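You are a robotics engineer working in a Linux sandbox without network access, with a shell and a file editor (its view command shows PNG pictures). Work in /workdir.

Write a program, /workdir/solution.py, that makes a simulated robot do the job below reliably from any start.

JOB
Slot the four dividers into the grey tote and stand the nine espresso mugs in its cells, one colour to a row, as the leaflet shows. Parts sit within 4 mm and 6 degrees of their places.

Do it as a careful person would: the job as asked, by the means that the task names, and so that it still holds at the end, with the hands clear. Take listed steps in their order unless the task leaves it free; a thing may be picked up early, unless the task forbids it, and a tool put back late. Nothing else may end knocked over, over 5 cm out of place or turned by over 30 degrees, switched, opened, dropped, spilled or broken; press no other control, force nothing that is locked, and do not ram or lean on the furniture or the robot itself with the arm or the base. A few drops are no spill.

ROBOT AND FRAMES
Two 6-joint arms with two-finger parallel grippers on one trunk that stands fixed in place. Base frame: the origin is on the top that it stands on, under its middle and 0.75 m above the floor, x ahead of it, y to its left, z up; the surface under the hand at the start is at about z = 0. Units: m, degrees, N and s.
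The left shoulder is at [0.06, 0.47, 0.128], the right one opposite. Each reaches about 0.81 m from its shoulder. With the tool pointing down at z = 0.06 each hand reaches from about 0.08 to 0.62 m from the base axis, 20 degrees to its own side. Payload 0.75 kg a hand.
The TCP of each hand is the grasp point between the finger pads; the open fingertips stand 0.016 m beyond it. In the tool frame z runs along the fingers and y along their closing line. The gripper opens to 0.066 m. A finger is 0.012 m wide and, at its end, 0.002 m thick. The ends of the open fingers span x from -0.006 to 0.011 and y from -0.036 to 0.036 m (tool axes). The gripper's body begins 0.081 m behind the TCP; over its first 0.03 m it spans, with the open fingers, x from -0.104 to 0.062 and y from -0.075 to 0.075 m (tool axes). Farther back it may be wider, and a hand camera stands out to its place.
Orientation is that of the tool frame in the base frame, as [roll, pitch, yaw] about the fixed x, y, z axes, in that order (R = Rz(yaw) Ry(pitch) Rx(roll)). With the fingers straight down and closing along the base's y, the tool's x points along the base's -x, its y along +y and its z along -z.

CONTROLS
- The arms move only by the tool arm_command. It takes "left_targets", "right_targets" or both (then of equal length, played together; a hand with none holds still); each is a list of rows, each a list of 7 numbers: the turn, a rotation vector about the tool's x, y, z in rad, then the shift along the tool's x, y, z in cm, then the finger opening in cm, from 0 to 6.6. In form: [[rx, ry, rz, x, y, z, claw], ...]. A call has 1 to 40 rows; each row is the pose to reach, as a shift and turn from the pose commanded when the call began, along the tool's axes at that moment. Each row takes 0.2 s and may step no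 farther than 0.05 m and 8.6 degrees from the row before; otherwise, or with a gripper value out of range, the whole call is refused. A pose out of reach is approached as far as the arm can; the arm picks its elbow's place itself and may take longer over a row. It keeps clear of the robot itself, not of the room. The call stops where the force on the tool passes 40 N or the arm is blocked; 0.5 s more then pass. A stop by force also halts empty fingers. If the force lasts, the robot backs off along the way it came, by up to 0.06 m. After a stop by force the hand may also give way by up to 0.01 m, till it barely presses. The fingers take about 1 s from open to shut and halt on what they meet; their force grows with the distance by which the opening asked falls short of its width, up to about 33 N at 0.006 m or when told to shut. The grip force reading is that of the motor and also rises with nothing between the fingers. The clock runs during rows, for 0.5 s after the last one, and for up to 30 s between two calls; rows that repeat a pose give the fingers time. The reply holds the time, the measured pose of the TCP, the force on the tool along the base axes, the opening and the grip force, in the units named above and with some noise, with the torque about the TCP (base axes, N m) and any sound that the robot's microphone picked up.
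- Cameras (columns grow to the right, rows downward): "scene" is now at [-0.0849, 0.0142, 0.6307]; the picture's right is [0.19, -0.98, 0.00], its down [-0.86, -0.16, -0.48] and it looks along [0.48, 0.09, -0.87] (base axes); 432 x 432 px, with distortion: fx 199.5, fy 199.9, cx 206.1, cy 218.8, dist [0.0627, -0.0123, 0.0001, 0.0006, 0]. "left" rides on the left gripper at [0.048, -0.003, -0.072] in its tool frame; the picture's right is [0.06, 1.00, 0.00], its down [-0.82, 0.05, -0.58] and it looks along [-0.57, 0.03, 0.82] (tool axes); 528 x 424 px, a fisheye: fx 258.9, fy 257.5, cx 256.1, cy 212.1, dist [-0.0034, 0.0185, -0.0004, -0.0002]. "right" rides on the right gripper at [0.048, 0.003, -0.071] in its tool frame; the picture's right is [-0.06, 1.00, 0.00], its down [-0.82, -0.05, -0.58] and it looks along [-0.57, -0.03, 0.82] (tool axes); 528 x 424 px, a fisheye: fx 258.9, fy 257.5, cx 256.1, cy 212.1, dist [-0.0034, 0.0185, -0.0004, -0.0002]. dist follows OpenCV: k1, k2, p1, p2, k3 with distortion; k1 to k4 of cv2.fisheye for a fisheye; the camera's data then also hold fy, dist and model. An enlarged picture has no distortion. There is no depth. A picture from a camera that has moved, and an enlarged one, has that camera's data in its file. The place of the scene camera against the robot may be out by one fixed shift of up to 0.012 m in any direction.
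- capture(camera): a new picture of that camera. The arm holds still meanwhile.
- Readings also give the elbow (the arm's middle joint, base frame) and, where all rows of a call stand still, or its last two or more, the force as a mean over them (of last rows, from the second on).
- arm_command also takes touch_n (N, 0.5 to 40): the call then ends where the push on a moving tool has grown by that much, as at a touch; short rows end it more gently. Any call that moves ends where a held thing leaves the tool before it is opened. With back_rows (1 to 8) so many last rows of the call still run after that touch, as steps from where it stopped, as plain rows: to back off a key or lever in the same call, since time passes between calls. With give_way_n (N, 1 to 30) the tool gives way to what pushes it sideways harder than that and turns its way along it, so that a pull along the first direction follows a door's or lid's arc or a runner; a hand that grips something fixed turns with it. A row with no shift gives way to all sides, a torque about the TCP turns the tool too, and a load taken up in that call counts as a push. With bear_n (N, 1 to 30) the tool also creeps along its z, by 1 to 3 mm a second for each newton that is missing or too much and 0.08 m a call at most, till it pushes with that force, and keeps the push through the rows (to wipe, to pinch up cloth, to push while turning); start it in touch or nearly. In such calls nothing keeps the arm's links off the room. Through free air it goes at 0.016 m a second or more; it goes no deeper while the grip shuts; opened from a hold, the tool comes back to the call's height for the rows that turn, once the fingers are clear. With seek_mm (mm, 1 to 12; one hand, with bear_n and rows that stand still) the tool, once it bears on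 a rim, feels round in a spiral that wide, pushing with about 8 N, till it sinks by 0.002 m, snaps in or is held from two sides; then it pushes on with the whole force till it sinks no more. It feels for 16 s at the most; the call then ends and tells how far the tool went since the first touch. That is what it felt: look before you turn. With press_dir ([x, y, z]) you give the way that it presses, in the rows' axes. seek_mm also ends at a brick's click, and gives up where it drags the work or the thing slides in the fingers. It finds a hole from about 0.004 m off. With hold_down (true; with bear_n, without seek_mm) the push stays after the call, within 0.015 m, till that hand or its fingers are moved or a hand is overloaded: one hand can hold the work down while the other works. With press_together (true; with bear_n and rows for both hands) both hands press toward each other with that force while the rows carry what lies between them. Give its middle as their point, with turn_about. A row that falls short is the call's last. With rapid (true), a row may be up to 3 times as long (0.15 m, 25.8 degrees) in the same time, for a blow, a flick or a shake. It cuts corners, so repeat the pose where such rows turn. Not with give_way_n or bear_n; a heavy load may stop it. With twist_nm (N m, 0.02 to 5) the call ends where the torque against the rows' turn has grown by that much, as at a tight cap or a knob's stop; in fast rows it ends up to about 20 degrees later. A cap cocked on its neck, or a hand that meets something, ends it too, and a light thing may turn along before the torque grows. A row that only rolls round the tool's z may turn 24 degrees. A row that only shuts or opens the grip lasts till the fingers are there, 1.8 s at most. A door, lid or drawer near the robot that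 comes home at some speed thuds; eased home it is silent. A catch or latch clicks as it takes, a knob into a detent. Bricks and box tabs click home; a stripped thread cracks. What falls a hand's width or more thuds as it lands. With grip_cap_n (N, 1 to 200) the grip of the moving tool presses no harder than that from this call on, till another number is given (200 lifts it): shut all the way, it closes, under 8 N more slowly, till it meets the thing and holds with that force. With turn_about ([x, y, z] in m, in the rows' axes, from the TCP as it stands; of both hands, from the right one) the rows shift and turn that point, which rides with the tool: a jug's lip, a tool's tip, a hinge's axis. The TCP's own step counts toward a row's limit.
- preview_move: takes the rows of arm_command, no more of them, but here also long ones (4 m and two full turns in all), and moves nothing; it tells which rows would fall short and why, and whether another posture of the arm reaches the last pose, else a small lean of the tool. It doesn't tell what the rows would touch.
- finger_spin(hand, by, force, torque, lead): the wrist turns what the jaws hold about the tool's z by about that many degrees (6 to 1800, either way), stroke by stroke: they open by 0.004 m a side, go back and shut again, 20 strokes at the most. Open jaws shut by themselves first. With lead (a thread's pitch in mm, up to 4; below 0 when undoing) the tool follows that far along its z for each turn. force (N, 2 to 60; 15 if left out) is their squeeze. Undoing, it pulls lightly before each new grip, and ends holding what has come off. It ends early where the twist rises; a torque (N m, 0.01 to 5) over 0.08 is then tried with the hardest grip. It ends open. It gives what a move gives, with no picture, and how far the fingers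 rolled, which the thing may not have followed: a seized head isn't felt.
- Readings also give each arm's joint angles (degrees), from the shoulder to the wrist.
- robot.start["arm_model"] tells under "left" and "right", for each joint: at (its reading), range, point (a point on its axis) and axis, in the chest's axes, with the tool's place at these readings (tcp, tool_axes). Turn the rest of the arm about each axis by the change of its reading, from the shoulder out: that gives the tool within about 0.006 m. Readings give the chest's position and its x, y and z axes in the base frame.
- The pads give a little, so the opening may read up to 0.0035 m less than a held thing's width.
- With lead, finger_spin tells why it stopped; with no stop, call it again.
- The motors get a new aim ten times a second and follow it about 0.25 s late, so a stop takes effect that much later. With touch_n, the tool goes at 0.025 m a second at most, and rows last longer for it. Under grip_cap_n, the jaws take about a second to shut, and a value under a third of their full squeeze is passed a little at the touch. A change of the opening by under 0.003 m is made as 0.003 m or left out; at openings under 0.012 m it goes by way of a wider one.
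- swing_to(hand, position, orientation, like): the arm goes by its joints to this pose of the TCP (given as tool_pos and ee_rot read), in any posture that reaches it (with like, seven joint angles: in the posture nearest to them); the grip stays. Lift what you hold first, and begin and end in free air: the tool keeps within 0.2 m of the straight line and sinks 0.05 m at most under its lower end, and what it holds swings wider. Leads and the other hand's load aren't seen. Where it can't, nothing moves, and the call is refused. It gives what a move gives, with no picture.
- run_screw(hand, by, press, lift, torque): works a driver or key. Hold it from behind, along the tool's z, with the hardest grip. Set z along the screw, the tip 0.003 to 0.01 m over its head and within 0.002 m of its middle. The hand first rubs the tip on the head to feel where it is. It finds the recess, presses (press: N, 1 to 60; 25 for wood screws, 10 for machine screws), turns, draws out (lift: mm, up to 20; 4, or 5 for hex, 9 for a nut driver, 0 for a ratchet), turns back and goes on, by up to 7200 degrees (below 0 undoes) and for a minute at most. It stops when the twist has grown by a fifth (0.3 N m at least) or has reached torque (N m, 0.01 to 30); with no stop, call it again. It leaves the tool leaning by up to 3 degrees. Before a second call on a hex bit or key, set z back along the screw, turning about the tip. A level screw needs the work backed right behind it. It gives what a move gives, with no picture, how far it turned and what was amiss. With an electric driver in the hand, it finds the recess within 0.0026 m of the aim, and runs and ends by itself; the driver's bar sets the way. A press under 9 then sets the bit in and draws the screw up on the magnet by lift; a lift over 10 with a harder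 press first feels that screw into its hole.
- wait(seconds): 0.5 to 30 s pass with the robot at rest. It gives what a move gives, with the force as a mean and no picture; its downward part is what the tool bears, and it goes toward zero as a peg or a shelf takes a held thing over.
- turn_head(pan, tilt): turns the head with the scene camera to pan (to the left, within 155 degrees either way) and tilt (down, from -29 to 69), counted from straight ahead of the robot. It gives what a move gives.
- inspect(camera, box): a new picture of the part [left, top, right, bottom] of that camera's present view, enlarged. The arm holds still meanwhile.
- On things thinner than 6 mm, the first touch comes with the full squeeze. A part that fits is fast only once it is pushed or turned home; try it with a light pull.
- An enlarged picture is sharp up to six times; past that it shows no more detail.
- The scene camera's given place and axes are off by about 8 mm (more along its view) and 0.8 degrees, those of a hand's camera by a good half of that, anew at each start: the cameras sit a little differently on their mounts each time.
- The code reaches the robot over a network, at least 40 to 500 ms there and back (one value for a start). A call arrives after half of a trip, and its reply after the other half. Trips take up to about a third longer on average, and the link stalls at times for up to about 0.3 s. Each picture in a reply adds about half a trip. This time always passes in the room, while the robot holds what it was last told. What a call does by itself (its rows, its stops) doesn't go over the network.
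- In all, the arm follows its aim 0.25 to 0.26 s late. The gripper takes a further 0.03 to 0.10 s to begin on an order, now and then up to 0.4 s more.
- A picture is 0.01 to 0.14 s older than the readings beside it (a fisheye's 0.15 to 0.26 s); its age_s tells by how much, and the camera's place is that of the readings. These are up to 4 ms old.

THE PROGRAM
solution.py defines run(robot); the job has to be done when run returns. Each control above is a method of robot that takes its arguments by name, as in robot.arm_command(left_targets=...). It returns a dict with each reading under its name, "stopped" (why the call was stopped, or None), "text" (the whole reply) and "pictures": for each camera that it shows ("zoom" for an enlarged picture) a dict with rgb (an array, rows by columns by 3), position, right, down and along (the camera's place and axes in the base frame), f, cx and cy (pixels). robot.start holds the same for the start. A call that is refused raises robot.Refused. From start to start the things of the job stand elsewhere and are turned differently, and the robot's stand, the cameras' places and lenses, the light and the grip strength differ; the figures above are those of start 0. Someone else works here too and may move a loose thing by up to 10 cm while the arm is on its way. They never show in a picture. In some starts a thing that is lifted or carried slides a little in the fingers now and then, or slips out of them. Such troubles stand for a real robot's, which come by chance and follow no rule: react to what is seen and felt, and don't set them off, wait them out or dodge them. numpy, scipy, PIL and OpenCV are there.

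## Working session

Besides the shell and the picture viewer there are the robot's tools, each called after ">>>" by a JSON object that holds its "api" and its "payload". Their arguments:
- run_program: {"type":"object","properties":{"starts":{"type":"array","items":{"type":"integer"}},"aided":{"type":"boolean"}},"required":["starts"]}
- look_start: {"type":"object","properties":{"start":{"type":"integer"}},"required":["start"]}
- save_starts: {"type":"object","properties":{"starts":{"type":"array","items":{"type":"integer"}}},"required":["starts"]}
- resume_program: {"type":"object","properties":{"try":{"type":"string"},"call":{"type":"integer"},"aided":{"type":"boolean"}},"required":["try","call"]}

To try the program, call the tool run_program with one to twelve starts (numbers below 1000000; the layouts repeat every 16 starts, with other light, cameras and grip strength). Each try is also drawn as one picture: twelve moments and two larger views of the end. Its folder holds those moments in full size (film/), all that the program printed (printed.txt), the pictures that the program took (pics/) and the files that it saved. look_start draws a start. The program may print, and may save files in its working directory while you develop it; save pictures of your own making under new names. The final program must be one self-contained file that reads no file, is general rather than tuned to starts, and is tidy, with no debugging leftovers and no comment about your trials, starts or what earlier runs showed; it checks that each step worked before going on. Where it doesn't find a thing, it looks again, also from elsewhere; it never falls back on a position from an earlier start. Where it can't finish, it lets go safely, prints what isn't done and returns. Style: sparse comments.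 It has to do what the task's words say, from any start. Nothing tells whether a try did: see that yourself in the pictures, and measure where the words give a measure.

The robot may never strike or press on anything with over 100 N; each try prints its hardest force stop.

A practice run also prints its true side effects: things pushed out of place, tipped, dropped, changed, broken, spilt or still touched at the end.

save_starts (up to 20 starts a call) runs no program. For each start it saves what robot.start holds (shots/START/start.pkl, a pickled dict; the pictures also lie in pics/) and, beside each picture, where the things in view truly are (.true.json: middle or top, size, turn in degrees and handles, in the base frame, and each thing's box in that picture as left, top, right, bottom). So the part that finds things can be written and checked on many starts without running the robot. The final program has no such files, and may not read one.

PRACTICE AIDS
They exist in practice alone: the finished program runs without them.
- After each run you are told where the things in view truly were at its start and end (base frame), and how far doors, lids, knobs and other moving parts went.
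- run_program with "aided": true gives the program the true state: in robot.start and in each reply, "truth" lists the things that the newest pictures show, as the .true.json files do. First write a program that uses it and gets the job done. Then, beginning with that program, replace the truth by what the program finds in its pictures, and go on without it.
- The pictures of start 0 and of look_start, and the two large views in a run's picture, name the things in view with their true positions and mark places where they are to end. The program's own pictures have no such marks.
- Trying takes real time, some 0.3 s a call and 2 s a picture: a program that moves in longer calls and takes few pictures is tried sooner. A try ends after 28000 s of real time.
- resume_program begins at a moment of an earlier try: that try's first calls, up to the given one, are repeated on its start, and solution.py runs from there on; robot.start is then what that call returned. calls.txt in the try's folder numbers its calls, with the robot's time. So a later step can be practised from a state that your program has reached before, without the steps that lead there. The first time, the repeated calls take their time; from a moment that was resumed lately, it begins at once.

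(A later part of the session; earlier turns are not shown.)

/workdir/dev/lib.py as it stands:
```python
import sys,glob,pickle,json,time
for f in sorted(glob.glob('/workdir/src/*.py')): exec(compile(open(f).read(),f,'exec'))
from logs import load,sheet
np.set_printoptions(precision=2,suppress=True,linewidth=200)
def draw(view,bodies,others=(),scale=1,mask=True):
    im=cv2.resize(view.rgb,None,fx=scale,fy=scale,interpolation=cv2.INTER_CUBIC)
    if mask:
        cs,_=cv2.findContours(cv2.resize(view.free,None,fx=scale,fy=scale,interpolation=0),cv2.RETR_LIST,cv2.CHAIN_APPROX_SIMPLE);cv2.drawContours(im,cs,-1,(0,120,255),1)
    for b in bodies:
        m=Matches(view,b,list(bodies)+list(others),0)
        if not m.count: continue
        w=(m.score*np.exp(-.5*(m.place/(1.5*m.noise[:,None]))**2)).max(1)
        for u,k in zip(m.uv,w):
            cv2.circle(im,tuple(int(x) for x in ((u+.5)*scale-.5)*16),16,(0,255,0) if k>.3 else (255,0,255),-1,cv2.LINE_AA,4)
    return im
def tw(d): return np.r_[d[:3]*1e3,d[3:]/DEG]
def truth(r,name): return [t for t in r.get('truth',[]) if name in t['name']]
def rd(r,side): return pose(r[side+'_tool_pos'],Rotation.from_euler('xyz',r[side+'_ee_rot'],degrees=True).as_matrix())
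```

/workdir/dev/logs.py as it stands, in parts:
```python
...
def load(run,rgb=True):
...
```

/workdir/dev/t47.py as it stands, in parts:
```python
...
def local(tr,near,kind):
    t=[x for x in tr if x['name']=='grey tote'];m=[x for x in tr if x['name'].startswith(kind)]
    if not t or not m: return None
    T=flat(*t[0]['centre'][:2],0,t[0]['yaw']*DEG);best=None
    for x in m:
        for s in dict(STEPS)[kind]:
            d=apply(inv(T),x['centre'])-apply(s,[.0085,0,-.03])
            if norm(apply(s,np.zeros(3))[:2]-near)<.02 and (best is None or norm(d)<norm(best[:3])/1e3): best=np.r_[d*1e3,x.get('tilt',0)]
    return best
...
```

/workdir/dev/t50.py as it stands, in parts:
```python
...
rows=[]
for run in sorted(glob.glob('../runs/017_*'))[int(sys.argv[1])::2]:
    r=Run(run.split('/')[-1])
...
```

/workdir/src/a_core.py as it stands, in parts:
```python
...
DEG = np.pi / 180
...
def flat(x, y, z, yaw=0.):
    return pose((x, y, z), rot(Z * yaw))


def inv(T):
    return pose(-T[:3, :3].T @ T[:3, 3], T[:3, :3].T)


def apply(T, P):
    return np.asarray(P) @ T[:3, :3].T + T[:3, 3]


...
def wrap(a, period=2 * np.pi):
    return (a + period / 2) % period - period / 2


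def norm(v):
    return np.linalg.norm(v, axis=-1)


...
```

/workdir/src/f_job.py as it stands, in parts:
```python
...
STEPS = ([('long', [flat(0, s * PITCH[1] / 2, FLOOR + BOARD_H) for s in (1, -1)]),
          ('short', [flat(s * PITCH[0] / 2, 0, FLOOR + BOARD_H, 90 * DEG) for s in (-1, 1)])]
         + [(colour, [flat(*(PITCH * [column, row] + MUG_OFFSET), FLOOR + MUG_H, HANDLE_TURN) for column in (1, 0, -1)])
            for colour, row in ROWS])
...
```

```bash
cd /workdir/dev && python3 judge.py $(cd ../runs; ls -d 018_*); cd ../runs; for d in 018_*; do echo $d $(grep -E "VERIFY|check_all" $d/out.txt | awk '/check_all/{printf "|";next} {printf "%s", ($3=="True")?substr($2,1,1):toupper(substr($2,1,1))}') plans $(grep -c PLAN $d/out.txt); done; grep -E "PLAN|VERIFY|FALLEN|TROUBLE|parts" 018_start58/out.txt | sed -n 10,26p | cut -c1-220;  grep -B12 -A3 TROUBLE 018_start56/out.txt | cut -c1-150; grep -B6 -A12 TROUBLE 018_start53/out.txt | cut -c1-190
```

```text
    red 0.28 -0.05 3.0 mm 0.5 deg
018_start48 13 parts in 13 places, worst 3.0 mm 0.5 deg
018_start50 13 parts in 13 places, worst 1.6 mm 0.5 deg
    blue 0.456 0.04 2.8 mm 0.5 deg
018_start51 13 parts in 13 places, worst 2.8 mm 0.5 deg
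018_start53 13 parts in 13 places, worst 2.4 mm 0.5 deg
018_start54 13 parts in 13 places, worst 1.7 mm 0.5 deg
018_start55 13 parts in 13 places, worst 2.0 mm 0.5 deg
    yellow 0.394 -0.039 2.9 mm 0.5 deg
018_start56 13 parts in 13 places, worst 2.9 mm 0.5 deg
018_start57 13 parts in 13 places, worst 1.7 mm 0.5 deg
018_start58 13 parts in 13 places, worst 2.7 mm 2.5 deg
    red 0.27 -0.119 3.2 mm 0.5 deg
018_start59 13 parts in 13 places, worst 3.2 mm 0.5 deg
018_start60 13 parts in 13 places, worst 1.6 mm 0.5 deg
018_start62 13 parts in 13 places, worst 2.4 mm 0.5 deg
018_start48 llssbbbyyyrrr|bbbyyyrrr plans 17
018_start50 llssbbbyyyrrr|bbbyyyrrr plans 15
018_start51 llssbbbyyyrrr|bbbyyyrrr plans 17
018_start53 llssbbbyyyrrr|bbbyyyrrr plans 24
018_start54 llssbbbyyyrrr|bbbyyyrrr plans 15
018_start55 llssbbbyyyrrr|bbbyyyrrr plans 15
018_start56 llssbbbyyyrrr|bbbyyyrrr plans 15
018_start57 llssbbbyyyrrr|bbByyyrrrb|bbByyyrrrb|bbbyyyrrr plans 22
018_start58 llssbbyyyrrr|bbyyyrrrb|bbbyyyrrr plans 16
018_start59 llssbbbyyyrrr|bbbyyyrrr plans 18
018_start60 llssbbbyyyrrr|bbbyyyrrr plans 22
018_start62 llssbbbyyyrrr|bbbyyyrrr plans 16
[258 t=400] PLAN blue 1 [259.4 121.9] -40 left turn 0 lean 31 shift -6 final 10.9s
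  VERIFY blue True [-1.7 -0.5  0.   0.   0.   0.1]
[308 t=494] PLAN blue 2 [509.8 353. ] 148 left turn 0 lean 12 shift -4 final 5.6s
  VERIFY blue True [-0.9 -1.6  0.   0.   0.  -0.1]
TROUBLE [354] no blue part can be brought to its place
  parts y(566,238,156) r(413,127,-44) b(359,247,-40) y(117,1,-68) r(137,162,-44) r(333,411,-36) y(214,335,16)
TROUBLE [379] no blue part can be brought to its place
  parts y(566,238,156) r(413,127,-44) b(359,247,-40) y(117,1,-68) r(137,162,-44) r(333,411,-36) y(214,335,16)
TROUBLE [400] no blue part can be brought to its place
  parts y(566,238,156) r(413,127,-44) b(359,247,-40) y(117,1,-68) r(137,162,-44) r(333,411,-36) y(214,335,16)
TROUBLE [421] no blue part can be brought to its place
  parts y(566,238,156) r(413,127,-44) b(359,247,-40) y(117,1,-68) r(137,162,-44) r(333,411,-36) y(214,335,16)
TROUBLE [442] no blue part can be brought to its place
  parts y(566,238,156) r(413,127,-44) b(359,247,-40) y(117,1,-68) r(137,162,-44) r(333,411,-36) y(214,335,16)
TROUBLE [463] no blue part can be brought to its place
  parts y(566,238,156) r(413,127,-44) b(359,247,-40) y(117,1,-68) r(137,162,-44) r(333,411,-36) y(214,335,16)
TROUBLE [484] no blue part can be brought to its place
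    #357 examine v267:r92/134 | v267(0.0 0.0) red(0.1 0.1)
  approach [-0.6  0.1  0.4 -0.1  0.  -0.1]
    #358 examine v268:r92/134 | v268(0.1 0.1) red(0.3 0.0)
[591 t=920] put_in left 
  approach [-0.9  0.7  0.8 -0.  -0.   0.1]
    #360 see_held_mug v269:r91/111 | red(0.8 0.4)
    #361 measure_load v269:T46/67,s64/78,s73/41,l52/129,l0/0 | v269(2.5 0.5)
  miss 68 [0.2 1.3 7.3 0.5 1.7 7.3 0.4 1.8 7.5]
    #363 see_held_mug v271:r93/111 | red(0.0 0.1)
    #364 measure_load v271:T65/33,s73/83,s84/22,l57/67,l54/52 | v271(0.6 0.0)
  astray 0.42 [-1.2  0.9 21.5  0.2  0.   0.1]
    #365 tote_at_rest v274:T60/57 | Tote(0.3 0.1)
TROUBLE [603] lost sight of the tote
lost sight of the tote
[603 t=936] clear_hands
[604 t=940] set_down left 
[234 t=272] fetch right blue 
    #132 confirm_mug v107:M82/120 | MugS(2.1 0.0)
    #133 examine v107:b83/138 | v107(0.3 0.2) blue(0.5 1.6)
  approach [ 0.6  0.4 -1.6 -0.3 -0.1 -0. ]
    #134 examine v108:b91/134 | v108(0.2 0.2) blue(0.2 0.5)
[244 t=290] put_in right 
TROUBLE [245] right arm: stopped in row 6 (right hand): the held thing left the tool; the commanded pose is now the measured one
right arm: stopped in row 6 (right hand): the held thing left the tool; the commanded pose is now the measured one
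[245 t=292] clear_hands
[252 t=304] survey False
    #135 tote_at_rest v109:T78/146 | Tote(0.9 0.1)
    #142 confirm_mug v111:M79/106 | MugS(0.4 0.0)
    #143 confirm_mug v111:M82/99 | MugS(2.2 0.0)
    #144 confirm_mug v111:M82/99 | MugS(0.7 0.0)
    #145 confirm_mug v112:M78/106 | MugS(0.3 0.0)
    #146 confirm_mug v112:M81/110 | MugS(1.5 0.0)
    #147 confirm_mug v113:M81/99 | MugS(2.1 0.0)
    #148 confirm_mug v113:M80/106 | MugS(0.3 0.0)
    #149 confirm_mug v113:M83/99 | MugS(1.8 0.0)
```

```bash
cd /workdir/runs; grep -E "PLAN|VERIFY blue|check_all" 018_start57/out.txt | sed -n '5,12p;18,60p' | cut -c1-130| sed 's/  */ /g'; grep -A4 check_all 018_start57/out.txt | grep "verify" | cut -c1-200; grep -B1 "VERIFY blue False" 018_start57/out.txt | cut -c1-220;  grep -E "PLAN" 018_start58/out.txt | tail -3; cd ../dev; cat > t51.py <<'E'
from lib import *
import glob
rows=[]
for run in sorted(sum([glob.glob('../runs/'+a+'_*') for a in sys.argv[1:]],[])):
    L=load(run.split('/')[-1],rgb=False)
    for n,kw,r in L[::-1]:
        t=[x for x in r.get('truth',[]) if x['name']=='grey tote' or 'divider' in x['name'] or 'mug' in x['name']]
        if len(t)==14: break
    # tote pose from the tote and its dividers
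    B=[x for x in t if 'divider' in x['name']];c=np.mean([x['centre'][:2] for x in B+[t[0]]],0)
    assert t[0]['name']=='grey tote'
    yaw=np.mean([wrap((x['yaw']-t[0]['yaw'])*DEG,np.pi/2) for x in B+[t[0]]])+t[0]['yaw']*DEG;T=flat(*c,0,yaw)
    W=[kw for n,kw,r in L if n=='note' and kw['name']=='world'][-1]
    for x in t:
        if 'mug' in x['name']:
            kind=x['name'].split()[0];p=apply(inv(T),x['centre'])
            i,s=min(enumerate(dict(STEPS)[kind]),key=lambda s:norm(apply(s[1],[.0085,0,0])[:2]-p[:2]))
            est=min([q[2] for q in W['parts'] if q[0]==kind and q[2] is not None],key=lambda q:norm((q-s)[:2,3]))
            rows.append((int(run[-2:]),'byr'.index(kind[0]),i,*((p-apply(s,[.0085,0,0]))[:2]*1e3),*((apply(est,[.0085,0,0])-apply(s,[.0085,0,0]))[:2]*1e3)))
r=np.array(rows);print('true',r[:,3:5].mean(0).round(2),r[:,3:5].std(0).round(2),'est',r[:,5:].mean(0).round(2),r[:,5:].std(0).round(2),'diff sd',(r[:,3:5]-r[:,5:]).std(0).round(2),'max',np.sort(norm(r[:,3:5]))[-6:].round(1))
for k in range(3): print(*[r[(r[:,1]==k)&(r[:,2]==i),3:5].mean(0).round(1) for i in range(3)])
print(*['%d:%s'%(s,r[r[:,0]==s,3:5].mean(0).round(1)) for s in np.unique(r[:,0])])
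E
python3 t51.py 018; python3 t51.py 017
```

```text
[241 t=281] PLAN blue 0 [129. -47.8] -108 right turn 8 lean 0 shift -3 final 0.6s
 VERIFY blue True [ 0.4 -0.1 0. 0. 0. -0.5]
[283 t=329] PLAN blue 1 [282.2 264.3] 72 left turn 8 lean 31 shift -6 final 1.4s
 VERIFY blue True [-0.5 -1. 0. 0. 0. -0.2]
[332 t=391] PLAN blue 2 [558.8 324.8] -44 left turn 8 lean 22 shift -5 final 1.0s
 VERIFY blue True [-1.2 -1.6 0. 0. 0. 0.2]
[389 t=474] PLAN yellow 0 [289.6 154.1] -80 left turn 0 lean 0 shift -3 stage [150. 0.] 2.6s
[423 t=538] PLAN yellow 0 [150. 0.] 180 right turn 8 lean 0 shift -3 final 1.0s
[655 t=838] PLAN red 1 [131.9 129.8] -172 left turn 16 lean 12 shift -4 final 1.3s
[702 t=900] PLAN red 2 [389.7 421.2] -136 left turn 8 lean 0 shift -3 final 0.8s
[742 t=964] check_all
 VERIFY blue True [ 0.9 -1.1 0. 0. 0. -0.5]
 VERIFY blue True [-0.1 -1.2 0. 0. 0. -1.8]
 VERIFY blue False [-1.8 -2.7 0. 0. 0. -1.3]
[762 t=992] PLAN blue 2 [430.3 13.9] -54 left turn -172 lean -12 shift 1 stage [150. 0.] 1.8s
[775 t=1007] PLAN blue 2 [431.6 13. ] -46 left turn 0 lean 31 shift -6 stage [150. 0.] 1.4s
[785 t=1017] PLAN blue 2 [430.8 14.4] -52 left turn 8 lean 22 shift -5 final 1.3s
 VERIFY blue True [-1.5 -1.5 0. 0. 0. -0. ]
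[830 t=1068] check_all
 VERIFY blue True [ 0.8 -0.9 0. 0. 0. -0.5]
 VERIFY blue True [-0.3 -1.1 0. 0. 0. -1.9]
 VERIFY blue False [-2.1 -2.7 0. 0. 0. -0.9]
[850 t=1095] PLAN blue 2 [430.3 14.2] -53 left turn -172 lean -12 shift 1 stage [150. 0.] 2.4s
[860 t=1108] PLAN blue 2 [431.7 12.6] -61 left turn 24 lean 22 shift -5 final 1.7s
[871 t=1120] PLAN blue 2 [430.7 14.2] -53 left turn 8 lean 22 shift -5 final 2.1s
 VERIFY blue True [-0.3 -1. 0. 0. 0. -0.2]
[918 t=1175] check_all
 VERIFY blue True [ 0.8 -1.1 0. 0. 0. -0.5]
 VERIFY blue True [-0.2 -1.1 0. 0. 0. -2.2]
 VERIFY blue True [-0.8 -2.4 0. 0. 0. -1.7]
    #436 verify v313:b0/0,T60/119,s67/79,s59/74,l39/72,l34/143 v315:b54/80,T63/118,s68/55,s70/79,l38/78,l39/142 | v313(2.0 0.4) blue(1.1 0.0) v315(2.2 0.6)
    #437 verify v313:b61/80,T62/119,s59/79,s59/73,l34/73,l33/142 v315:b62/104,T64/118,s67/56,s65/79,l37/78,l37/142 | v313(2.3 0.4) blue(0.3 1.6) v315(2.4 0.7)
    #562 verify v360:b0/0,T60/119,s65/79,s56/72,l32/74,l35/141 v362:b55/80,T65/118,s67/55,s66/79,l35/80,l40/143 | v360(2.4 0.5) blue(0.2 0.0) v362(2.5 0.7)
    #563 verify v360:b61/80,T61/119,s58/79,s56/72,l30/74,l35/141 v362:b63/103,T66/118,s66/56,s62/79,l35/79,l40/142 | v360(2.5 0.4) blue(0.2 0.1) v362(2.6 0.7)
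    #686 verify v406:b0/0,T61/118,s64/79,s60/74,l36/73,l36/141 v408:b54/80,T64/118,s65/62,s70/79,l40/79,l40/143 | v406(2.5 0.5) blue(0.2 0.0) v408(2.4 0.7)
    #687 verify v406:b61/80,T62/118,s58/79,s58/73,l33/73,l36/141 v408:b62/101,T66/118,s66/61,s64/79,l38/79,l39/143 | v406(2.7 0.5) blue(0.1 0.3) v408(2.5 0.7)
    #438 verify v313:b58/100,T59/119,s67/79,s59/73,l37/73,l34/143 v315:b0/0,T63/118,s67/56,s70/79,l39/78,l38/142 | v313(2.0 0.4) blue(1.2 1.5) v315(2.2 0.6)
  VERIFY blue False [-1.8 -2.7  0.   0.   0.  -1.3]
--
    #564 verify v360:b56/98,T60/119,s63/79,s57/72,l31/74,l35/141 v362:b0/0,T65/118,s67/56,s67/79,l36/79,l41/142 | v360(2.3 0.4) blue(1.4 0.9) v362(2.5 0.7)
  VERIFY blue False [-2.1 -2.7  0.   0.   0.  -0.9]
[830 t=1225] PLAN red 2 [329.4 407.4] -36 left turn 8 lean 0 shift -3 final 1.3s
[893 t=1354] PLAN blue 0 [358.2 244.1] -40 left turn -8 lean 0 shift -3 stage [150.   0.] 0.7s
[923 t=1413] PLAN blue 0 [150.   0.] 180 right turn 8 lean 0 shift -3 final 0.5s
true [-0.49 -0.06] [0.96 0.85] est [-0.46 -0.51] [0.89 0.95] diff sd [0.63 0.68] max [2.3 2.3 2.4 2.5 2.7 3.2]
[-0.3  0. ] [-0.9 -0.2] [-0.6 -0.3]
[-0.1  0. ] [-0.8 -0.2] [-0.3 -0. ]
[-0.3  0.1] [-0.6  0.2] [-0.5 -0.2]
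48:[-0.4  0.8] 50:[-0.2  0.5] 51:[-1.4 -0. ] 53:[ 0.3 -0.1] 54:[-1.1 -1. ] 55:[0.4 0.3] 56:[-1.3  0.3] 57:[-0.3 -0.9] 58:[-0.2 -0.7] 59:[-1.4  0.1] 60:[-0.5  0.3] 62:[ 0.3 -0.1]
true [ 0.19 -0.26] [0.91 0.83] est [ 0.26 -0.54] [0.81 0.96] diff sd [0.55 0.63] max [2.2 2.3 2.5 2.5 2.6 2.9]
[ 0.  -0.2] [ 0.1 -0.4] [ 0.4 -0.6]
[ 0.4 -0.1] [-0. -0.] [ 0.4 -0.2]
[0.1 0.2] [-0.1 -0.3] [ 0.3 -0.6]
32:[-0.6 -1. ] 33:[0.1 0.3] 34:[ 0.2 -0.5] 35:[ 0.3 -0.4] 36:[ 0.4 -0.2] 37:[ 1.1 -0.7] 38:[-0.7  0.5] 39:[-0.4  0.1] 44:[ 0.7 -0.1] 45:[ 0.9 -0.7] 46:[ 0.7 -0.8] 47:[-0.4  0.3]
```

```bash
cd /workdir && wc -l src/*.py && cat dev/build.sh && cat src/f_job.py
```

```text
   96 src/a_core.py
  203 src/b_fit.py
  196 src/c_shapes.py
  168 src/c_spot.py
  273 src/d_arm.py
  257 src/e_world.py
  665 src/f_job.py
 1858 total
#!/bin/bash
# build.sh            -> final program; build.sh f1 f2 -> with dev files appended
cd /workdir; python3 - <<'PY'
import glob
open('solution.py','w').write('\n\n\n'.join(open(f).read().strip('\n') for f in sorted(glob.glob('src/*.py')))+'\n')
PY
for f in "$@"; do cat dev/$f.py >> solution.py; done
python3 -m py_compile solution.py && wc -l solution.py
# The leaflet's steps: each kind of part with its places in the tote.
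STEPS = ([('long', [flat(0, s * PITCH[1] / 2, FLOOR + BOARD_H) for s in (1, -1)]),
          ('short', [flat(s * PITCH[0] / 2, 0, FLOOR + BOARD_H, 90 * DEG) for s in (-1, 1)])]
         + [(colour, [flat(*(PITCH * [column, row] + MUG_OFFSET), FLOOR + MUG_H, HANDLE_TURN) for column in (1, 0, -1)])
            for colour, row in ROWS])
HALF_TURN, UPRIGHT = flat(0, 0, 0, np.pi), pose(Z * MUG_H)
PADS = pose((.003, 0, .007))


def grip_at(point, heading, lean):
    return pose(point, downward(heading * DEG, lean * DEG)) @ inv(PADS)


def cheapest(options):
    return sorted(options, key=lambda option: option[0])


def rim_grips(leans, widest):
    return cheapest(((turn / 45) ** 2 + (lean / (20 if lean > 0 else 13)) ** 2 + back / 30 + (.008 - depth) * 150,
                     grip_at(-Z * depth, back + turn, lean))
                    for back in leans for lean in leans[back] for depth in (.008, .004)
                    for turn in (-64, -50, -35, -20, -8, 0, 8, 16, 24, 35, 50, 64) if abs(turn) <= widest)


# Ways to hold a part, as (cost, tool pose in the part's frame). Placing needs the handle in the camera's view.
PICKING_GRIPS = rim_grips(dict.fromkeys((0, 180), (0, 12, -12, 22, -22, 31, -31)), 64)
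PLACING_GRIPS = rim_grips({0: (0, 12, -12, 22, -22, 31), 180: (22, 31)}, 50)
BOARD_GRIPS = cheapest(((shift / .05) ** 2 + (lean / 20) ** 2, grip_at((shift, 0, -.013), back, lean))
                       for back in (0, 180) for shift in (0, .014, -.014, .066, -.066)
                       for lean in (0, 12, -12, 24, -24))


def side_grips(mug):
    """Ways to hold a mug on its side: slanted ones that can stand it up, and others that can only move it."""
    def across(depth, slant, height=.004):
        return [grip_at((height, 0, -depth), back, lean) for back, lean in ((0, -slant), (180, slant))]

    def clear_of_handle(options):
        up, fingers = np.arctan2(mug.T[2, 1], mug.T[2, 0]), FingerShape(OPEN).cloud()
        ways = [(cost + abs(tilt) / 20, flat(0, 0, 0, up + tilt * DEG) @ grip)
                for cost, grips in options for grip in grips for tilt in (0, 14, -14)]
        return cheapest(way for way in ways if outside_box(apply(way[1], fingers), *MugShape.HANDLE_BOX).min() > .001)

    lengthwise = [grip @ PADS @ flat(0, 0, 0, 90 * DEG) @ inv(PADS) for grip in across(.03, 90, .02)]
    slanted = [(.3, across(.022, 45)), (.2, across(.03, 45)), (1, across(.03, 53)[:1]), (2, across(.022, 61)[:1])]
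    steep = [(abs(slant - 90) / 20, across(.03, slant)) for slant in (90, 75, 105, 60, 120)]
    return clear_of_handle(slanted), clear_of_handle(steep + [(3, lengthwise)])


Carry = namedtuple('Carry', 'part arm grip seat spot')


class Job:
    def __init__(self, robot):
        self.robot = robot
        self.arms = [Arm(robot, 'left'), Arm(robot, 'right')]
        self.world = World(robot, self.arms)
        self.filled, self.awkward, self.upset = {}, [], False

    def other(self, arm):
        return self.arms[arm is self.arms[0]]

    # Moving

    def travel(self, arm, goal):
        """Swings to a pose along the lowest arch that clears everything."""
        end, start = arm.posture(goal, DEG), arm.q
        if end is None:
            raise Trouble(f'{arm.side} arm: out of reach')
        low, (far, turn) = arm.tool[2, 3], norm(gap(arm.tool, goal).reshape(2, 3))
        shares = eased(max(np.abs(end - start).max() / (6.5 * DEG), far / .028) + 2)
        enough = min(.02, *(self.world.clearance(arm, q) - .001 for q in (start, end)))
        paths = []
        for lift, pull in ((.02, 0), (.06, .04), (.1, .1), (.16, .18)):
            path = []
            for t in shares:
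                q = start + (end - start) * t
                T, arch = arm.model(q)[0], np.sqrt(abs(np.sin(np.pi * t))) * min(1, max(far / .15, turn))
                out = (T[:3, 3] - arm.shoulder) * [1, 1, 0]
                T[:3, 3] -= unit(out) * arch * np.clip(norm(out) - .2, 0, pull)
                T[2, 3] = low + (goal[2, 3] - low) * t + lift * arch
                bent = arm.solve(T, q)
                path.append(q if bent is None or np.abs(bent - q).max() > 70 * DEG else bent)
            paths.append((min(self.world.clearance(arm, q) for q in path), path))
            if paths[-1][0] >= enough:
                break
        room, path = max(paths, key=lambda p: p[0])
        if room < min(.004, enough):
            raise Trouble(f'{arm.side} arm: no free way')
        arm.follow(path)

    def park(self, arm):
        goal = pose((.3, np.copysign(.55, arm.shoulder[1]), .28), downward(np.pi))
        if norm(gap(arm.tool, goal)[:3]) > .05:
            self.travel(arm, goal)

    def rise(self, arm, height):
        """Lifts the hand straight up, as far towards this height as it reaches."""
        for z in np.arange(height, arm.tool[2, 3] + .005, -.02):
            goal = raised(arm.tool, z - arm.tool[2, 3])
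            if arm.posture(goal, 0) is not None:
                return arm.line(goal, .012, learn=arm.synced)

    def vantage(self, arm, point, heading, height):
        """Takes the hand above a point, or as near to that as it comes."""
        home = unit((arm.shoulder - point) * [1, 1, 0])
        for pull in (.07, .1, .13, .16, .2, .25):
            goal = pose(point * [1, 1, 0] + home * pull + Z * height, downward(heading))
            q = arm.posture(goal)
            if q is not None and q[2] > 38 * DEG and self.world.clearance(arm, q) > .015:
                return self.travel(arm, goal)
        raise Trouble(f'{arm.side} arm: no place to look from')

    def watch(self, arm):
        """Aims the hand camera at the tote from the arm's own side."""
        side = unit(np.array([-.25, np.sign(arm.shoulder[1]), 0]))
        goal = pose(self.world.tote.T[:3, 3] + side * .225 + Z * .25, downward(np.arctan2(side[1], side[0]), -42 * DEG))
        if norm(gap(arm.tool, goal)[:3]) > .02:
            self.travel(arm, goal)

    # Measuring

    def landmarks(self, view):
        return [(view, self.world.tote)] + [(view, p.reset(p.T)) for p in self.world.parts
                                            if p.board and p.seat is not None]

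    def learn_from_tote(self, arm, view, fits):
        shares, counts = np.transpose([fits[view, mark] for _, mark in self.landmarks(view)])
        matched = shares @ counts > .36 * counts.sum() > 6 and surprise(view) < 35
        if matched:
            arm.learn(view)
        return matched

    def calibrate(self, arm):
        """Learns the arm's true pose from looks at its own fingers and at the tote."""
        world, sign = self.world, np.sign(arm.shoulder[1])
        mounted, looks = False, 0
        for turn, height in ((0, .22), (70, .19), (-40, .21), (35, .24), (0, .25), (60, .23)):
            self.vantage(arm, world.tote.T[:3, 3] - X * .03, (180 - sign * turn) * DEG, height)
            mounted = mounted or arm.find_mount()
            view = world.look(arm)
            if not world.tote_at_rest():
                world.await_tote()
                continue
            share, count = align([(view, world.tote)], world.things(), 200)[view, world.tote]
            if share > .7 and count > 60 and surprise(view) < 30:
                arm.learn(view)
                looks += 1
            if mounted and looks >= 2:
                return
        if not looks:
            raise Trouble(f'the {arm.side} camera does not show the tote')

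    def examine(self, arm, part, near):
        """Measures a standing part with the hand camera; near tells that it was just seen from this hand."""
        world, view = self.world, self.world.look(arm)
        if part.board:
            rack = [p for p in world.parts if p.board and p.seat is None] if part.seat is None else [part]
            shift = [.002, .001, .0003] if near else [.006, .003, .0003]
            pairs = [(view, p.loosen(shift, [.7, .1, .7])) for p in rack]
        elif near or part.fallen or part in world.find_mugs(view, part.T[:3, 3], .11, close=True):
            pairs = [(view, part.loosen([.003, .003, 0], [0, 0, 5]))]
        else:
            world.forget(part)
            return False
        share, count = align(pairs, world.things())[view, part]
        if share < .4 or count < 25 or surprise(view) > 30:
            for _, p in pairs:
                p.reset(p.guess)
            raise Trouble(f'the {part.kind} part is not where it was')
        arm.learn(view)
        if near and not (part.board or part.fallen):
            world.turn_handle(view, part)
        return True

    def study(self, mug):
        """Finds anew how a fallen mug lies, with a hand camera looking at one of its ends."""
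        world, centre = self.world, apply(mug.T, -Z * MUG_H / 2)
        axis = np.arctan2(mug.T[1, 2], mug.T[0, 2])
        turns = [axis + (end + aside) * DEG for aside in (0, 30, -30, 60, -60) for end in (0, 180)]
        goals = [flat(*centre, turn) @ pose((.07, 0, .13), downward(0)) for turn in turns]
        ways = [(arm, goal) for goal in goals for arm in self.arms if self.strain(arm, mug, goal, OPEN) < 3]
        views = [world.zoom(centre, .12)]
        for arm, goal in ways[:1]:
            self.park(self.other(arm))
            self.travel(arm, goal)
            views.append(world.look(arm))
            self.park(arm)
        world.forget(mug)
        return world.find_fallen(views, mug.kind, centre, .08)

    def steady_views(self, *arms):
        """Pictures from these hands and of the scene, all taken while the tote stands still."""
        world = self.world
        for _ in range(4):
            views = [world.look(arm) for arm in arms if arm]
            scene = world.zoom(world.tote.T[:3, 3], .17)
            if world.tote_at_rest(scene):
                return views, scene.reset(scene.T, spread(.0005, .04))
            world.await_tote()
        raise Trouble('the tote does not come to rest')

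    def measure_load(self, arm, watcher=None):
        """Measures the held part and the tote together."""
        world, part = self.world, arm.load
        part.reset(arm.tool @ arm.held)
        views, scene = self.steady_views(arm, watcher)
        if part.board:
            part.loosen([.004, .0008, .003], [.5, 2, .5])
            pairs = [(v, part) for v in (*views, scene)] + [(scene, world.tote)]
            fits = align(pairs + [pair for v in views for pair in self.landmarks(v)], world.things(), 100)
            in_camera = inv(views[0].T) @ part.T
            if max(fits[pair][0] for pair in pairs[:-1]) < .4:
                raise Trouble('the divider is not seen in the hand')
        else:
            in_camera = self.see_held_mug(arm, views[0])
            fits = align(self.landmarks(views[0]), world.things())
        if not any([self.learn_from_tote(a, view, fits) for a, view in zip((arm, watcher), views)]):
            arm.doubt_place()
            raise Trouble('the tote is not where it was')
        arm.held = arm.camera @ in_camera
        part.reset(arm.tool @ arm.held)

    def see_held_mug(self, arm, view):
        mug, root = arm.load.reset(arm.tool @ arm.held), view.root
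        mug.loosen([.002, .001, .003], [1.5, 4, 4])
        if align([(view.reset(view.T), mug)])[view, mug][0] < .4:
            raise Trouble('the mug is not seen in the hand')
        view.reset(view.T, root)
        return inv(view.T) @ mug.T

    # Planning

    def strain(self, arm, part, T, opening):
        """How awkward it is to have the hand at a pose and to lift it from there."""
        high = arm.posture(raised(T, .095))
        low = None if high is None else arm.solve(T, high)
        if low is None or (low < arm.limits[:, 0] + 2 * DEG).any() or (low > arm.limits[:, 1] - 2 * DEG).any():
            return np.inf
        room = min(self.world.clearance(arm, q, opening, part) for q in (low, high))
        if room < .0015:
            return np.inf
        failed = sum(a is arm and norm(gap(T, A) / np.repeat([.015, 14 * DEG], 3)) < 1 for a, A in self.awkward)
        stretch = max(0, (57 if part.board else 45) - high[2] / DEG)
        return (stretch / 14) ** 2 + (max(0, .007 - room) / .003) ** 2 + 1.5 * failed

    def hold(self, part, grips, stations, limit=np.inf):
        """The easiest of these ways to hold a part at each of these poses and openings, as (cost, arm, grip)."""
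        best = limit, None, None
        for cost, grip in grips:
            for arm in self.arms:
                total = cost
                for T, opening in stations:
                    if total < best[0]:
                        total += self.strain(arm, part, T @ grip, opening)
                if total < best[0]:
                    best = total, arm, grip
        return best

    def free_spots(self, mug):
        """Places on the table with room for a mug, first those that both arms reach."""
        spots = np.vstack([lattice((.11, -.2, .03), (.27, .2, .03), (5, 11, 1)),
                           lattice((.24, .26, .03), (.42, .5, .03), (4, 5, 1))])
        room = room_at(spots, self.world.things(mug))
        far = np.max([norm((spots - arm.shoulder)[:, :2]) for arm in self.arms], 0)
        cost = np.maximum(far, .5) - np.minimum(room, .09) + np.maximum(0, .16 - norm(spots[:, :2]))
        return [spots[i] for i in np.argsort(cost) if room[i] > .06 and not self.world.in_tote(spots[i])]

    def stopover(self, mug, rest, *holds):
        """The place on the table where a mug, resting in this attitude, is most easily held in each of these ways."""
        least, best, spots = np.inf, None, self.free_spots(mug)
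        for spot in spots[:8] + spots[8::3]:
            for turn in (0, 30, -30, 60, -60, 90, -90, 120, -120, 150, -150, 180):
                stop, cost = flat(*spot[:2], 0, np.pi + turn * DEG) @ rest, 0
                for arm, grip in holds:
                    if cost < least:
                        cost += self.strain(arm, mug, stop @ grip, OPEN)
                if cost < .6:
                    return stop
                if cost < least:
                    least, best = cost, stop
        return best

    def direct(self, parts, seat, limit=np.inf):
        """The easiest carry of one of these parts straight into a seat."""
        tote, best = self.world.tote.T, None
        for part in sorted(parts, key=lambda p: norm((p.T - tote)[:2, 3])):
            for way in [seat, seat @ HALF_TURN] if part.board else [seat]:
< truncated lines 306-357 >
... arm.approach(goal)
        else:
            raise Trouble('the hand does not settle over the part')
        if part.board:
            arm.grip(part.wide)
        goal = part.T @ grip
        arm.line(goal, .008)
        if norm(gap(arm.tool, goal)[:3]) > .005:
            raise Trouble('the fingers met something on the way down')
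        arm.grip(0)
        if not part.fits(arm.width):
            raise Trouble('the fingers closed on the wrong width')
        arm.load, arm.held = part, inv(arm.tool) @ part.T
        arm.held[1, 3] -= (arm.held @ grip @ PADS)[1, 3]
        self.filled = {k: p for k, p in self.filled.items() if p is not part}
        part.seat, part.origin = None, part.T
        arm.line(raised(goal, .08), .009, learn=False)
        return True

    def release(self, arm):
        part, arm.load = arm.load, None
        part.reset(arm.tool @ arm.held)
        arm.grip(part.narrow)
        arm.line(raised(arm.tool, .045), .01)
        arm.grip(OPEN)

    def set_down(self, arm, spot):
        """Sets the held mug on the table."""
        mug = arm.load
        self.travel(arm, raised(spot @ inv(arm.held), .08))
        if not mug.fallen:
            arm.held = arm.camera @ self.see_held_mug(arm, self.world.look(arm))
        arm.line(raised(spot @ inv(arm.held), .015), .015)
        arm.line(raised(spot @ inv(arm.held), -.002 * mug.fallen), .005, learn=False)
        self.release(arm)
        self.world.forget(mug)
        self.world.parts.append(Part(spot, mug.kind))

    def put_back(self, arm):
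        """Returns the held divider to the slot that it came from."""
        board = arm.load
        self.travel(arm, raised(board.origin @ inv(arm.held), .08))
        for aside in (0, .0015, -.0015, .003, -.003):
            goal = board.origin @ pose(Y * aside) @ inv(arm.held)
            arm.approach(raised(goal, .03))
            arm.line(goal, .005, learn=False)
            if arm.tool[2, 3] < goal[2, 3] + .004:
                break
            arm.line(raised(goal, .04), .008, learn=False)
        else:
            arm.line(raised(goal, .012), .005, learn=False)
        self.release(arm)

    def goal(self, arm, seat, height):
        return raised(self.world.tote.T @ seat, height) @ inv(arm.held)

    def miss(self, part, seat, height):
        """How far the part's outline lies from where it should at this height over its seat, along the seat's axes."""
        return apply(inv(raised(self.world.tote.T @ seat, height)) @ part.T, part.shape.hull) - part.shape.hull

    def line_up(self, arm, seat, height, tolerance, watcher=None):
        """Brings the held part over its seat till the cameras show it there."""
        for attempt in range(10):
            hover = height + .01 * (attempt == 0)
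            if norm(gap(arm.tool, self.goal(arm, seat, height))[:2]) > .02:
                self.travel(arm, self.goal(arm, seat, height + .022))
                if watcher:
                    self.watch(watcher)
            arm.approach(self.goal(arm, seat, hover))
            self.measure_load(arm, watcher)
            miss = self.miss(arm.load, seat, height)
            if (np.abs(miss) < np.multiply(tolerance, 1 + .12 * attempt)).all():
                return
        raise Trouble(f'the {arm.load.kind} part does not settle over its place')

    def lower_board(self, arm, seat):
        """Dips one corner of the held divider into its slot, slides it to the wall and lowers the other end."""
        board, watcher, dipped, within = arm.load, self.other(arm), .040, .031

        def tipped(end, pitch, inward, sway=0.):
            corner = pose((end * board.shape.half, 0, -BOARD_H))
            return seat @ corner @ pose(-X * end * inward, rot(np.array([0, end * pitch, sway]) * DEG)) @ inv(corner)

        def elbow(end):
            q = arm.posture(self.goal(arm, tipped(end, 5, 0), .08), 0)
            return 0 if q is None else q[2]

        end = max((1, -1), key=elbow)
        self.line_up(arm, tipped(end, 5, .002), .057, (.0015, .0011, .005), watcher)
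        arm.line(raised(arm.tool, self.goal(arm, tipped(end, 5, .002), dipped)[2, 3] - arm.tool[2, 3]), .006)
        for sway in (0, .45, .6):
            arm.line(self.goal(arm, tipped(end, 5, -.0012), dipped), .003, learn=False)
            arm.follow(arm.trace([self.goal(arm, tipped(end, 5 * (1 - t), -.0015, sway * np.sin(4 * np.pi * t)),
                                            dipped - .003 * t) for t in np.linspace(0, 1, 15 if sway else 6)[1:]]),
                       learn=False)
            arm.line(self.goal(arm, seat, within), .004, learn=False)
            self.measure_load(arm, watcher)
            miss = self.miss(board, seat, within)
            if np.abs(miss[:, 1]).max() > .0045 or miss[:, 2].min() > .008:
                break
            if miss[:, 2].max() < .007:
                arm.line(self.goal(arm, seat, -.002), .006, learn=False)
                return True
            end = np.sign(board.shape.hull[np.argmin(miss[:, 2]), 0])
        arm.line(raised(arm.tool, .035), .008, learn=False)
        return False

    def astray(self, mug, seat):
        """How far a mug's foot is from its place, as a share of what the job allows."""
        off, foot = inv(self.world.tote.T @ seat) @ mug.T, np.array([[0, 0, -MUG_H], [.0085, 0, -MUG_H]])
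        return max(norm((apply(off, foot) - foot)[:, :2]).max() / .004, abs(yaw_of(off)) / (6 * DEG))

    def lower_mug(self, arm, seat):
        """Lowers the held mug to the floor of its cell, and anew while it lands off its place."""
        self.line_up(arm, seat, .068, (.0022, .0022, .01))
        arm.line(self.goal(arm, seat, .02), .009)
        self.measure_load(arm)
        for attempt in range(5):
            if self.astray(arm.load, seat) > 1:
                break
            arm.line(self.goal(arm, seat, .001), .006, learn=False)
            self.measure_load(arm)
            height = self.miss(arm.load, seat, 0)[:, 2].min()
            if self.astray(arm.load, seat) < .33 + .06 * attempt and height < .004:
                return True
            arm.line(self.goal(arm, seat, .024), .008, learn=False)
        arm.line(raised(arm.tool, .05), .009)
        return False

    def put_in(self, arm, seat):
        part = arm.load
        if not any((self.lower_board if part.board else self.lower_mug)(arm, seat) for _ in range(6)):
            raise Trouble(f'the {part.kind} part does not go into its place')
        self.release(arm)
        part.seat = seat
        part.reset(self.world.tote.T @ seat)

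    def verify(self, part, seat, views, share=.6):
        """Whether these pictures show a part in its seat; if not, it counts as loose again."""
        world, part.seat = self.world, None
        part.loosen(*(([.0005, .001, .002], [.5, 1, .4]) if part.board else ([.002, .002, 0], [0, 0, 4])))
        pairs = [(view, part) for view in views]
        fits = align(pairs + [pair for view in views for pair in self.landmarks(view)], world.things())
        if any(fits[pair][0] > .4 and fits[pair][1] > 20 for pair in pairs):
            if part.board and (np.abs(self.miss(part, seat, 0)[:, 1:]) < (.003, .0045)).all():
                part.seat = seat
            elif not part.board and self.astray(part, seat) < share:
                part.seat = inv(world.tote.T) @ part.T
        part.reset(part.T if part.seat is None else world.tote.T @ part.seat)
        return part.seat is not None

    # The job

    def search(self, kind):
        """Looks for parts of a kind again, in the end with the hand cameras from all round."""
        world = self.world
        for arm in self.arms:
            self.park(arm)
        world.survey(kind in LENGTH)
        for arm, side in zip(self.arms, (1, -1)):
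            for x, y in ((.34, .26), (.5, .2), (.5, .5), (.25, .62), (.18, .25), (.2, .02)):
                if not world.lacks(kind):
                    return self.park(arm)
                centre = np.array([x, y * side, 0])
                self.vantage(arm, centre, np.pi, .26)
                view = world.look(arm)
                if kind in LENGTH:
                    rack = world.find_boards(view, centre, .22)
                    world.forget(*(p for p in world.parts if rack and p.board and p.seat is None))
                    world.parts += rack
                else:
                    world.find_mugs(view, centre, .17, close=True)
                    if world.lacks(kind):
                        world.find_fallen([view], kind, centre, .17)
            self.park(arm)

    def occupants(self, seat):
        """The parts that stand in or across a seat without having been found right there."""
        back = inv(self.world.tote.T @ seat)
        return [p for p in self.world.parts if p.seat is None and norm(apply(back, p.T[:3, 3])[:2]) < .03]

    def next_carry(self, kind, places):
        """The next carry for a step of the leaflet, with the place that it serves."""
        world = self.world
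        if not world.loose(kind):
            self.search(kind)
        if not world.loose(kind):
            raise Trouble(f'no {kind} part is to be seen')
        taken = {index: self.occupants(seat) for index, seat in places}
        options = [(index, seat, [p for p in taken[index] if p.kind == kind]) for index, seat in places]
        outside = [p for p in world.loose(kind) if not any(p in parts for parts in taken.values())]
        seated = [p for p in self.filled.values() if p.kind == kind and p.board]
        options += [(index, seat, parts) for parts in (outside, seated) for index, seat in places if not taken[index]]
        for index, seat, parts in options:
            standing = [p for p in parts if not p.fallen]
            carry = standing and self.plan(standing, seat)
            if carry:
                return index, carry
        for mug in self.hindrances(kind, sum(taken.values(), [])):
            mug = self.study(mug) if mug.fallen else mug
            carry = mug and self.set_aside(mug)
            if carry:
                return None, carry
        raise Trouble(f'no {kind} part can be brought to its place')

    def hindrances(self, kind, occupants):
        """Mugs to be moved first: fallen ones, those in a wrong cell, and those too near to what is wanted."""
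        wanted, loose = self.world.loose(kind), [p for p in self.world.parts if p.seat is None and not p.board]
        near = cheapest((room_at(apply(p.T, p.shape.hull), wanted).min(), p) for p in loose if wanted and p not in wanted)
        return ([p for p in wanted if p.fallen] + [p for p in occupants if p in loose and p not in wanted]
                + [p for room, p in near if room < .05])

    def advance(self, kind, places):
        """Carries one part of a kind into an open place, or part of the way."""
        self.world.await_tote()
        if kind not in LENGTH:
            self.world.renew_mugs()
        index, (part, arm, grip, seat, spot) = self.next_carry(kind, places)
        watcher = self.other(arm) if part.board else None
        if watcher:
            self.watch(watcher)
        else:
            self.park(self.other(arm))
        try:
            planned = part.T @ grip
            if not self.fetch(arm, part, grip):
                return self.awkward.append((arm, planned))
            if seat is None:
                return self.set_down(arm, spot)
            self.put_in(arm, seat)
        except Trouble:
            self.awkward.append((arm, (self.world.tote.T @ seat if arm.load and spot is None else part.T) @ grip))
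            raise
        views, scene = self.steady_views(arm, watcher)
        if self.verify(part, seat, views + [scene] * part.board):
            self.filled[kind, index] = part

    def clear_hands(self):
        """Puts down whatever is still held and takes both hands out of the way."""
        for arm in self.arms:
            part = arm.load
            if not arm.synced:
                arm.resync()
            if part and not part.fits(arm.width):
                arm.load = None
                self.world.forget(part)
            if arm.load:
                self.rise(arm, .15)
                if part.board:
                    self.put_back(arm)
                else:
                    spot = self.stopover(part, UPRIGHT, (arm, inv(arm.held)))
                    self.set_down(arm, part.origin if spot is None else spot)
            if arm.opening < arm.width + .001 < OPEN - .004:
                arm.grip(min(OPEN, arm.width + .006))
            self.rise(arm, .15)
            if arm.opening < OPEN:
                arm.grip(OPEN)
        for arm in self.arms:
            self.park(arm)

    def check_all(self):
        """Measures every mug in the tote once more, from above with each hand."""
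        views = []
        for arm in self.arms:
            self.park(self.other(arm))
            self.vantage(arm, self.world.tote.T[:3, 3] - X * .03, np.pi, .18)
            views += self.steady_views(arm)[0]
        self.park(arm)
        for kind, seats in STEPS[2:]:
            for index, seat in enumerate(seats):
                mug = self.filled.pop((kind, index), None)
                for mug in [mug] if mug else self.occupants(seat):
                    if mug.kind == kind and self.verify(mug, seat, views, .8):
                        self.filled[kind, index] = mug

    def open_places(self, kind):
        return [(i, seat) for i, seat in enumerate(dict(STEPS)[kind]) if (kind, i) not in self.filled]

    def missing(self):
        return [kind for kind, _ in STEPS for _ in self.open_places(kind)]

    def do_step(self, kind):
        troubles = 0
        for _ in range(24):
            try:
                if self.upset:
                    self.clear_hands()
                    self.world.survey(kind in LENGTH)
                    self.upset = False
                if not self.open_places(kind) or troubles > 8:
                    return
                self.advance(kind, self.open_places(kind))
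            except Trouble as trouble:
                print(trouble)
                troubles += 1 if self.world.loose(kind) else 3
                self.upset = True

    def run(self):
        for arm in self.arms:
            self.rise(arm, .29)
            arm.resync()
            self.park(arm)
        self.world.find_tote()
        self.world.survey(True)
        for arm in self.arms:
            self.calibrate(arm)
            self.park(arm)
        for _ in range(3):
            for kind, _ in STEPS:
                self.do_step(kind)
                if kind in LENGTH and self.open_places(kind):
                    return
            self.check_all()
            if not self.missing():
                return


def run(robot):
    job = Job(robot)
    for step in (job.run, job.clear_hands):
        try:
            step()
        except (Trouble, robot.Refused) as trouble:
            print(trouble)
    print('not done: ' + ', '.join(job.missing()) if job.missing() else 'done')
```

```bash
cd /workdir && sed -n 300,362p src/f_job.py
```

```text
        if not taker:
            return None
        picks = cheapest((*self.hold(p, PICKING_GRIPS, [(p.T, OPEN)]), p) for p in parts)
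        carry = self.direct(parts, seat, picks[0][0] + onward + 3)
        for _, arm, grip, part in picks:
            spot = self.stopover(part, UPRIGHT, (arm, grip), (taker, regrip)) if arm and not carry else None
            if spot is not None:
                return Carry(part, arm, grip, None, spot)
        return carry or self.direct(parts, seat)

    def set_aside(self, mug):
        """A carry that stands a mug on a free place; a fallen one may first have to be laid out better."""
        standing, moving = side_grips(mug) if mug.fallen else (PICKING_GRIPS, [])
        _, arm, grip = self.hold(mug, standing, [(mug.T, OPEN)])
        spot = self.stopover(mug, UPRIGHT, (arm, grip)) if arm else None
        if spot is not None:
            return Carry(mug, arm, grip, None, spot)
        _, arm, grip = self.hold(mug, moving, [(mug.T, OPEN)])
        rest = pose(-apply(mug.T, -Z * MUG_H / 2) * [1, 1, 0]) @ mug.T
        for onward in [[(arm, regrip)] for _, regrip in standing[:2]] + [[]]:
            spot = self.stopover(mug, rest, (arm, grip), *onward) if arm else None
            if spot is not None:
                return Carry(mug, arm, grip, None, spot)

    # Handling

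    def fetch(self, arm, part, grip):
        """Picks a part up; False if it turns out to stand too differently for this grip."""
        planned = self.strain(arm, part, part.T @ grip, part.wide)
        self.travel(arm, raised(part.T @ grip, .08))
        for attempt in range(7):
            seen = self.examine(arm, part, near=attempt > 0)
            if not seen or self.strain(arm, part, part.T @ grip, part.wide) > planned + 1.5:
                return False
            goal = raised(part.T @ grip, .048 if part.fallen else .032)
            miss = gap(arm.tool, goal) / (.85 + .15 * attempt)
            if attempt and norm(miss[:2]) < .0018 and norm(miss[3:]) < (1 if part.board else 3) * DEG:
                break
            if norm(miss[3:]) > 15 * DEG:
                self.travel(arm, raised(goal, .03))
            arm.approach(goal)
        else:
            raise Trouble('the hand does not settle over the part')
        if part.board:
            arm.grip(part.wide)
        goal = part.T @ grip
        arm.line(goal, .008)
        if norm(gap(arm.tool, goal)[:3]) > .005:
            raise Trouble('the fingers met something on the way down')
        arm.grip(0)
        if not part.fits(arm.width):
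            raise Trouble('the fingers closed on the wrong width')
        arm.load, arm.held = part, inv(arm.tool) @ part.T
        arm.held[1, 3] -= (arm.held @ grip @ PADS)[1, 3]
        self.filled = {k: p for k, p in self.filled.items() if p is not part}
        part.seat, part.origin = None, part.T
        arm.line(raised(goal, .08), .009, learn=False)
        return True

    def release(self, arm):
        part, arm.load = arm.load, None
        part.reset(arm.tool @ arm.held)
        arm.grip(part.narrow)
```

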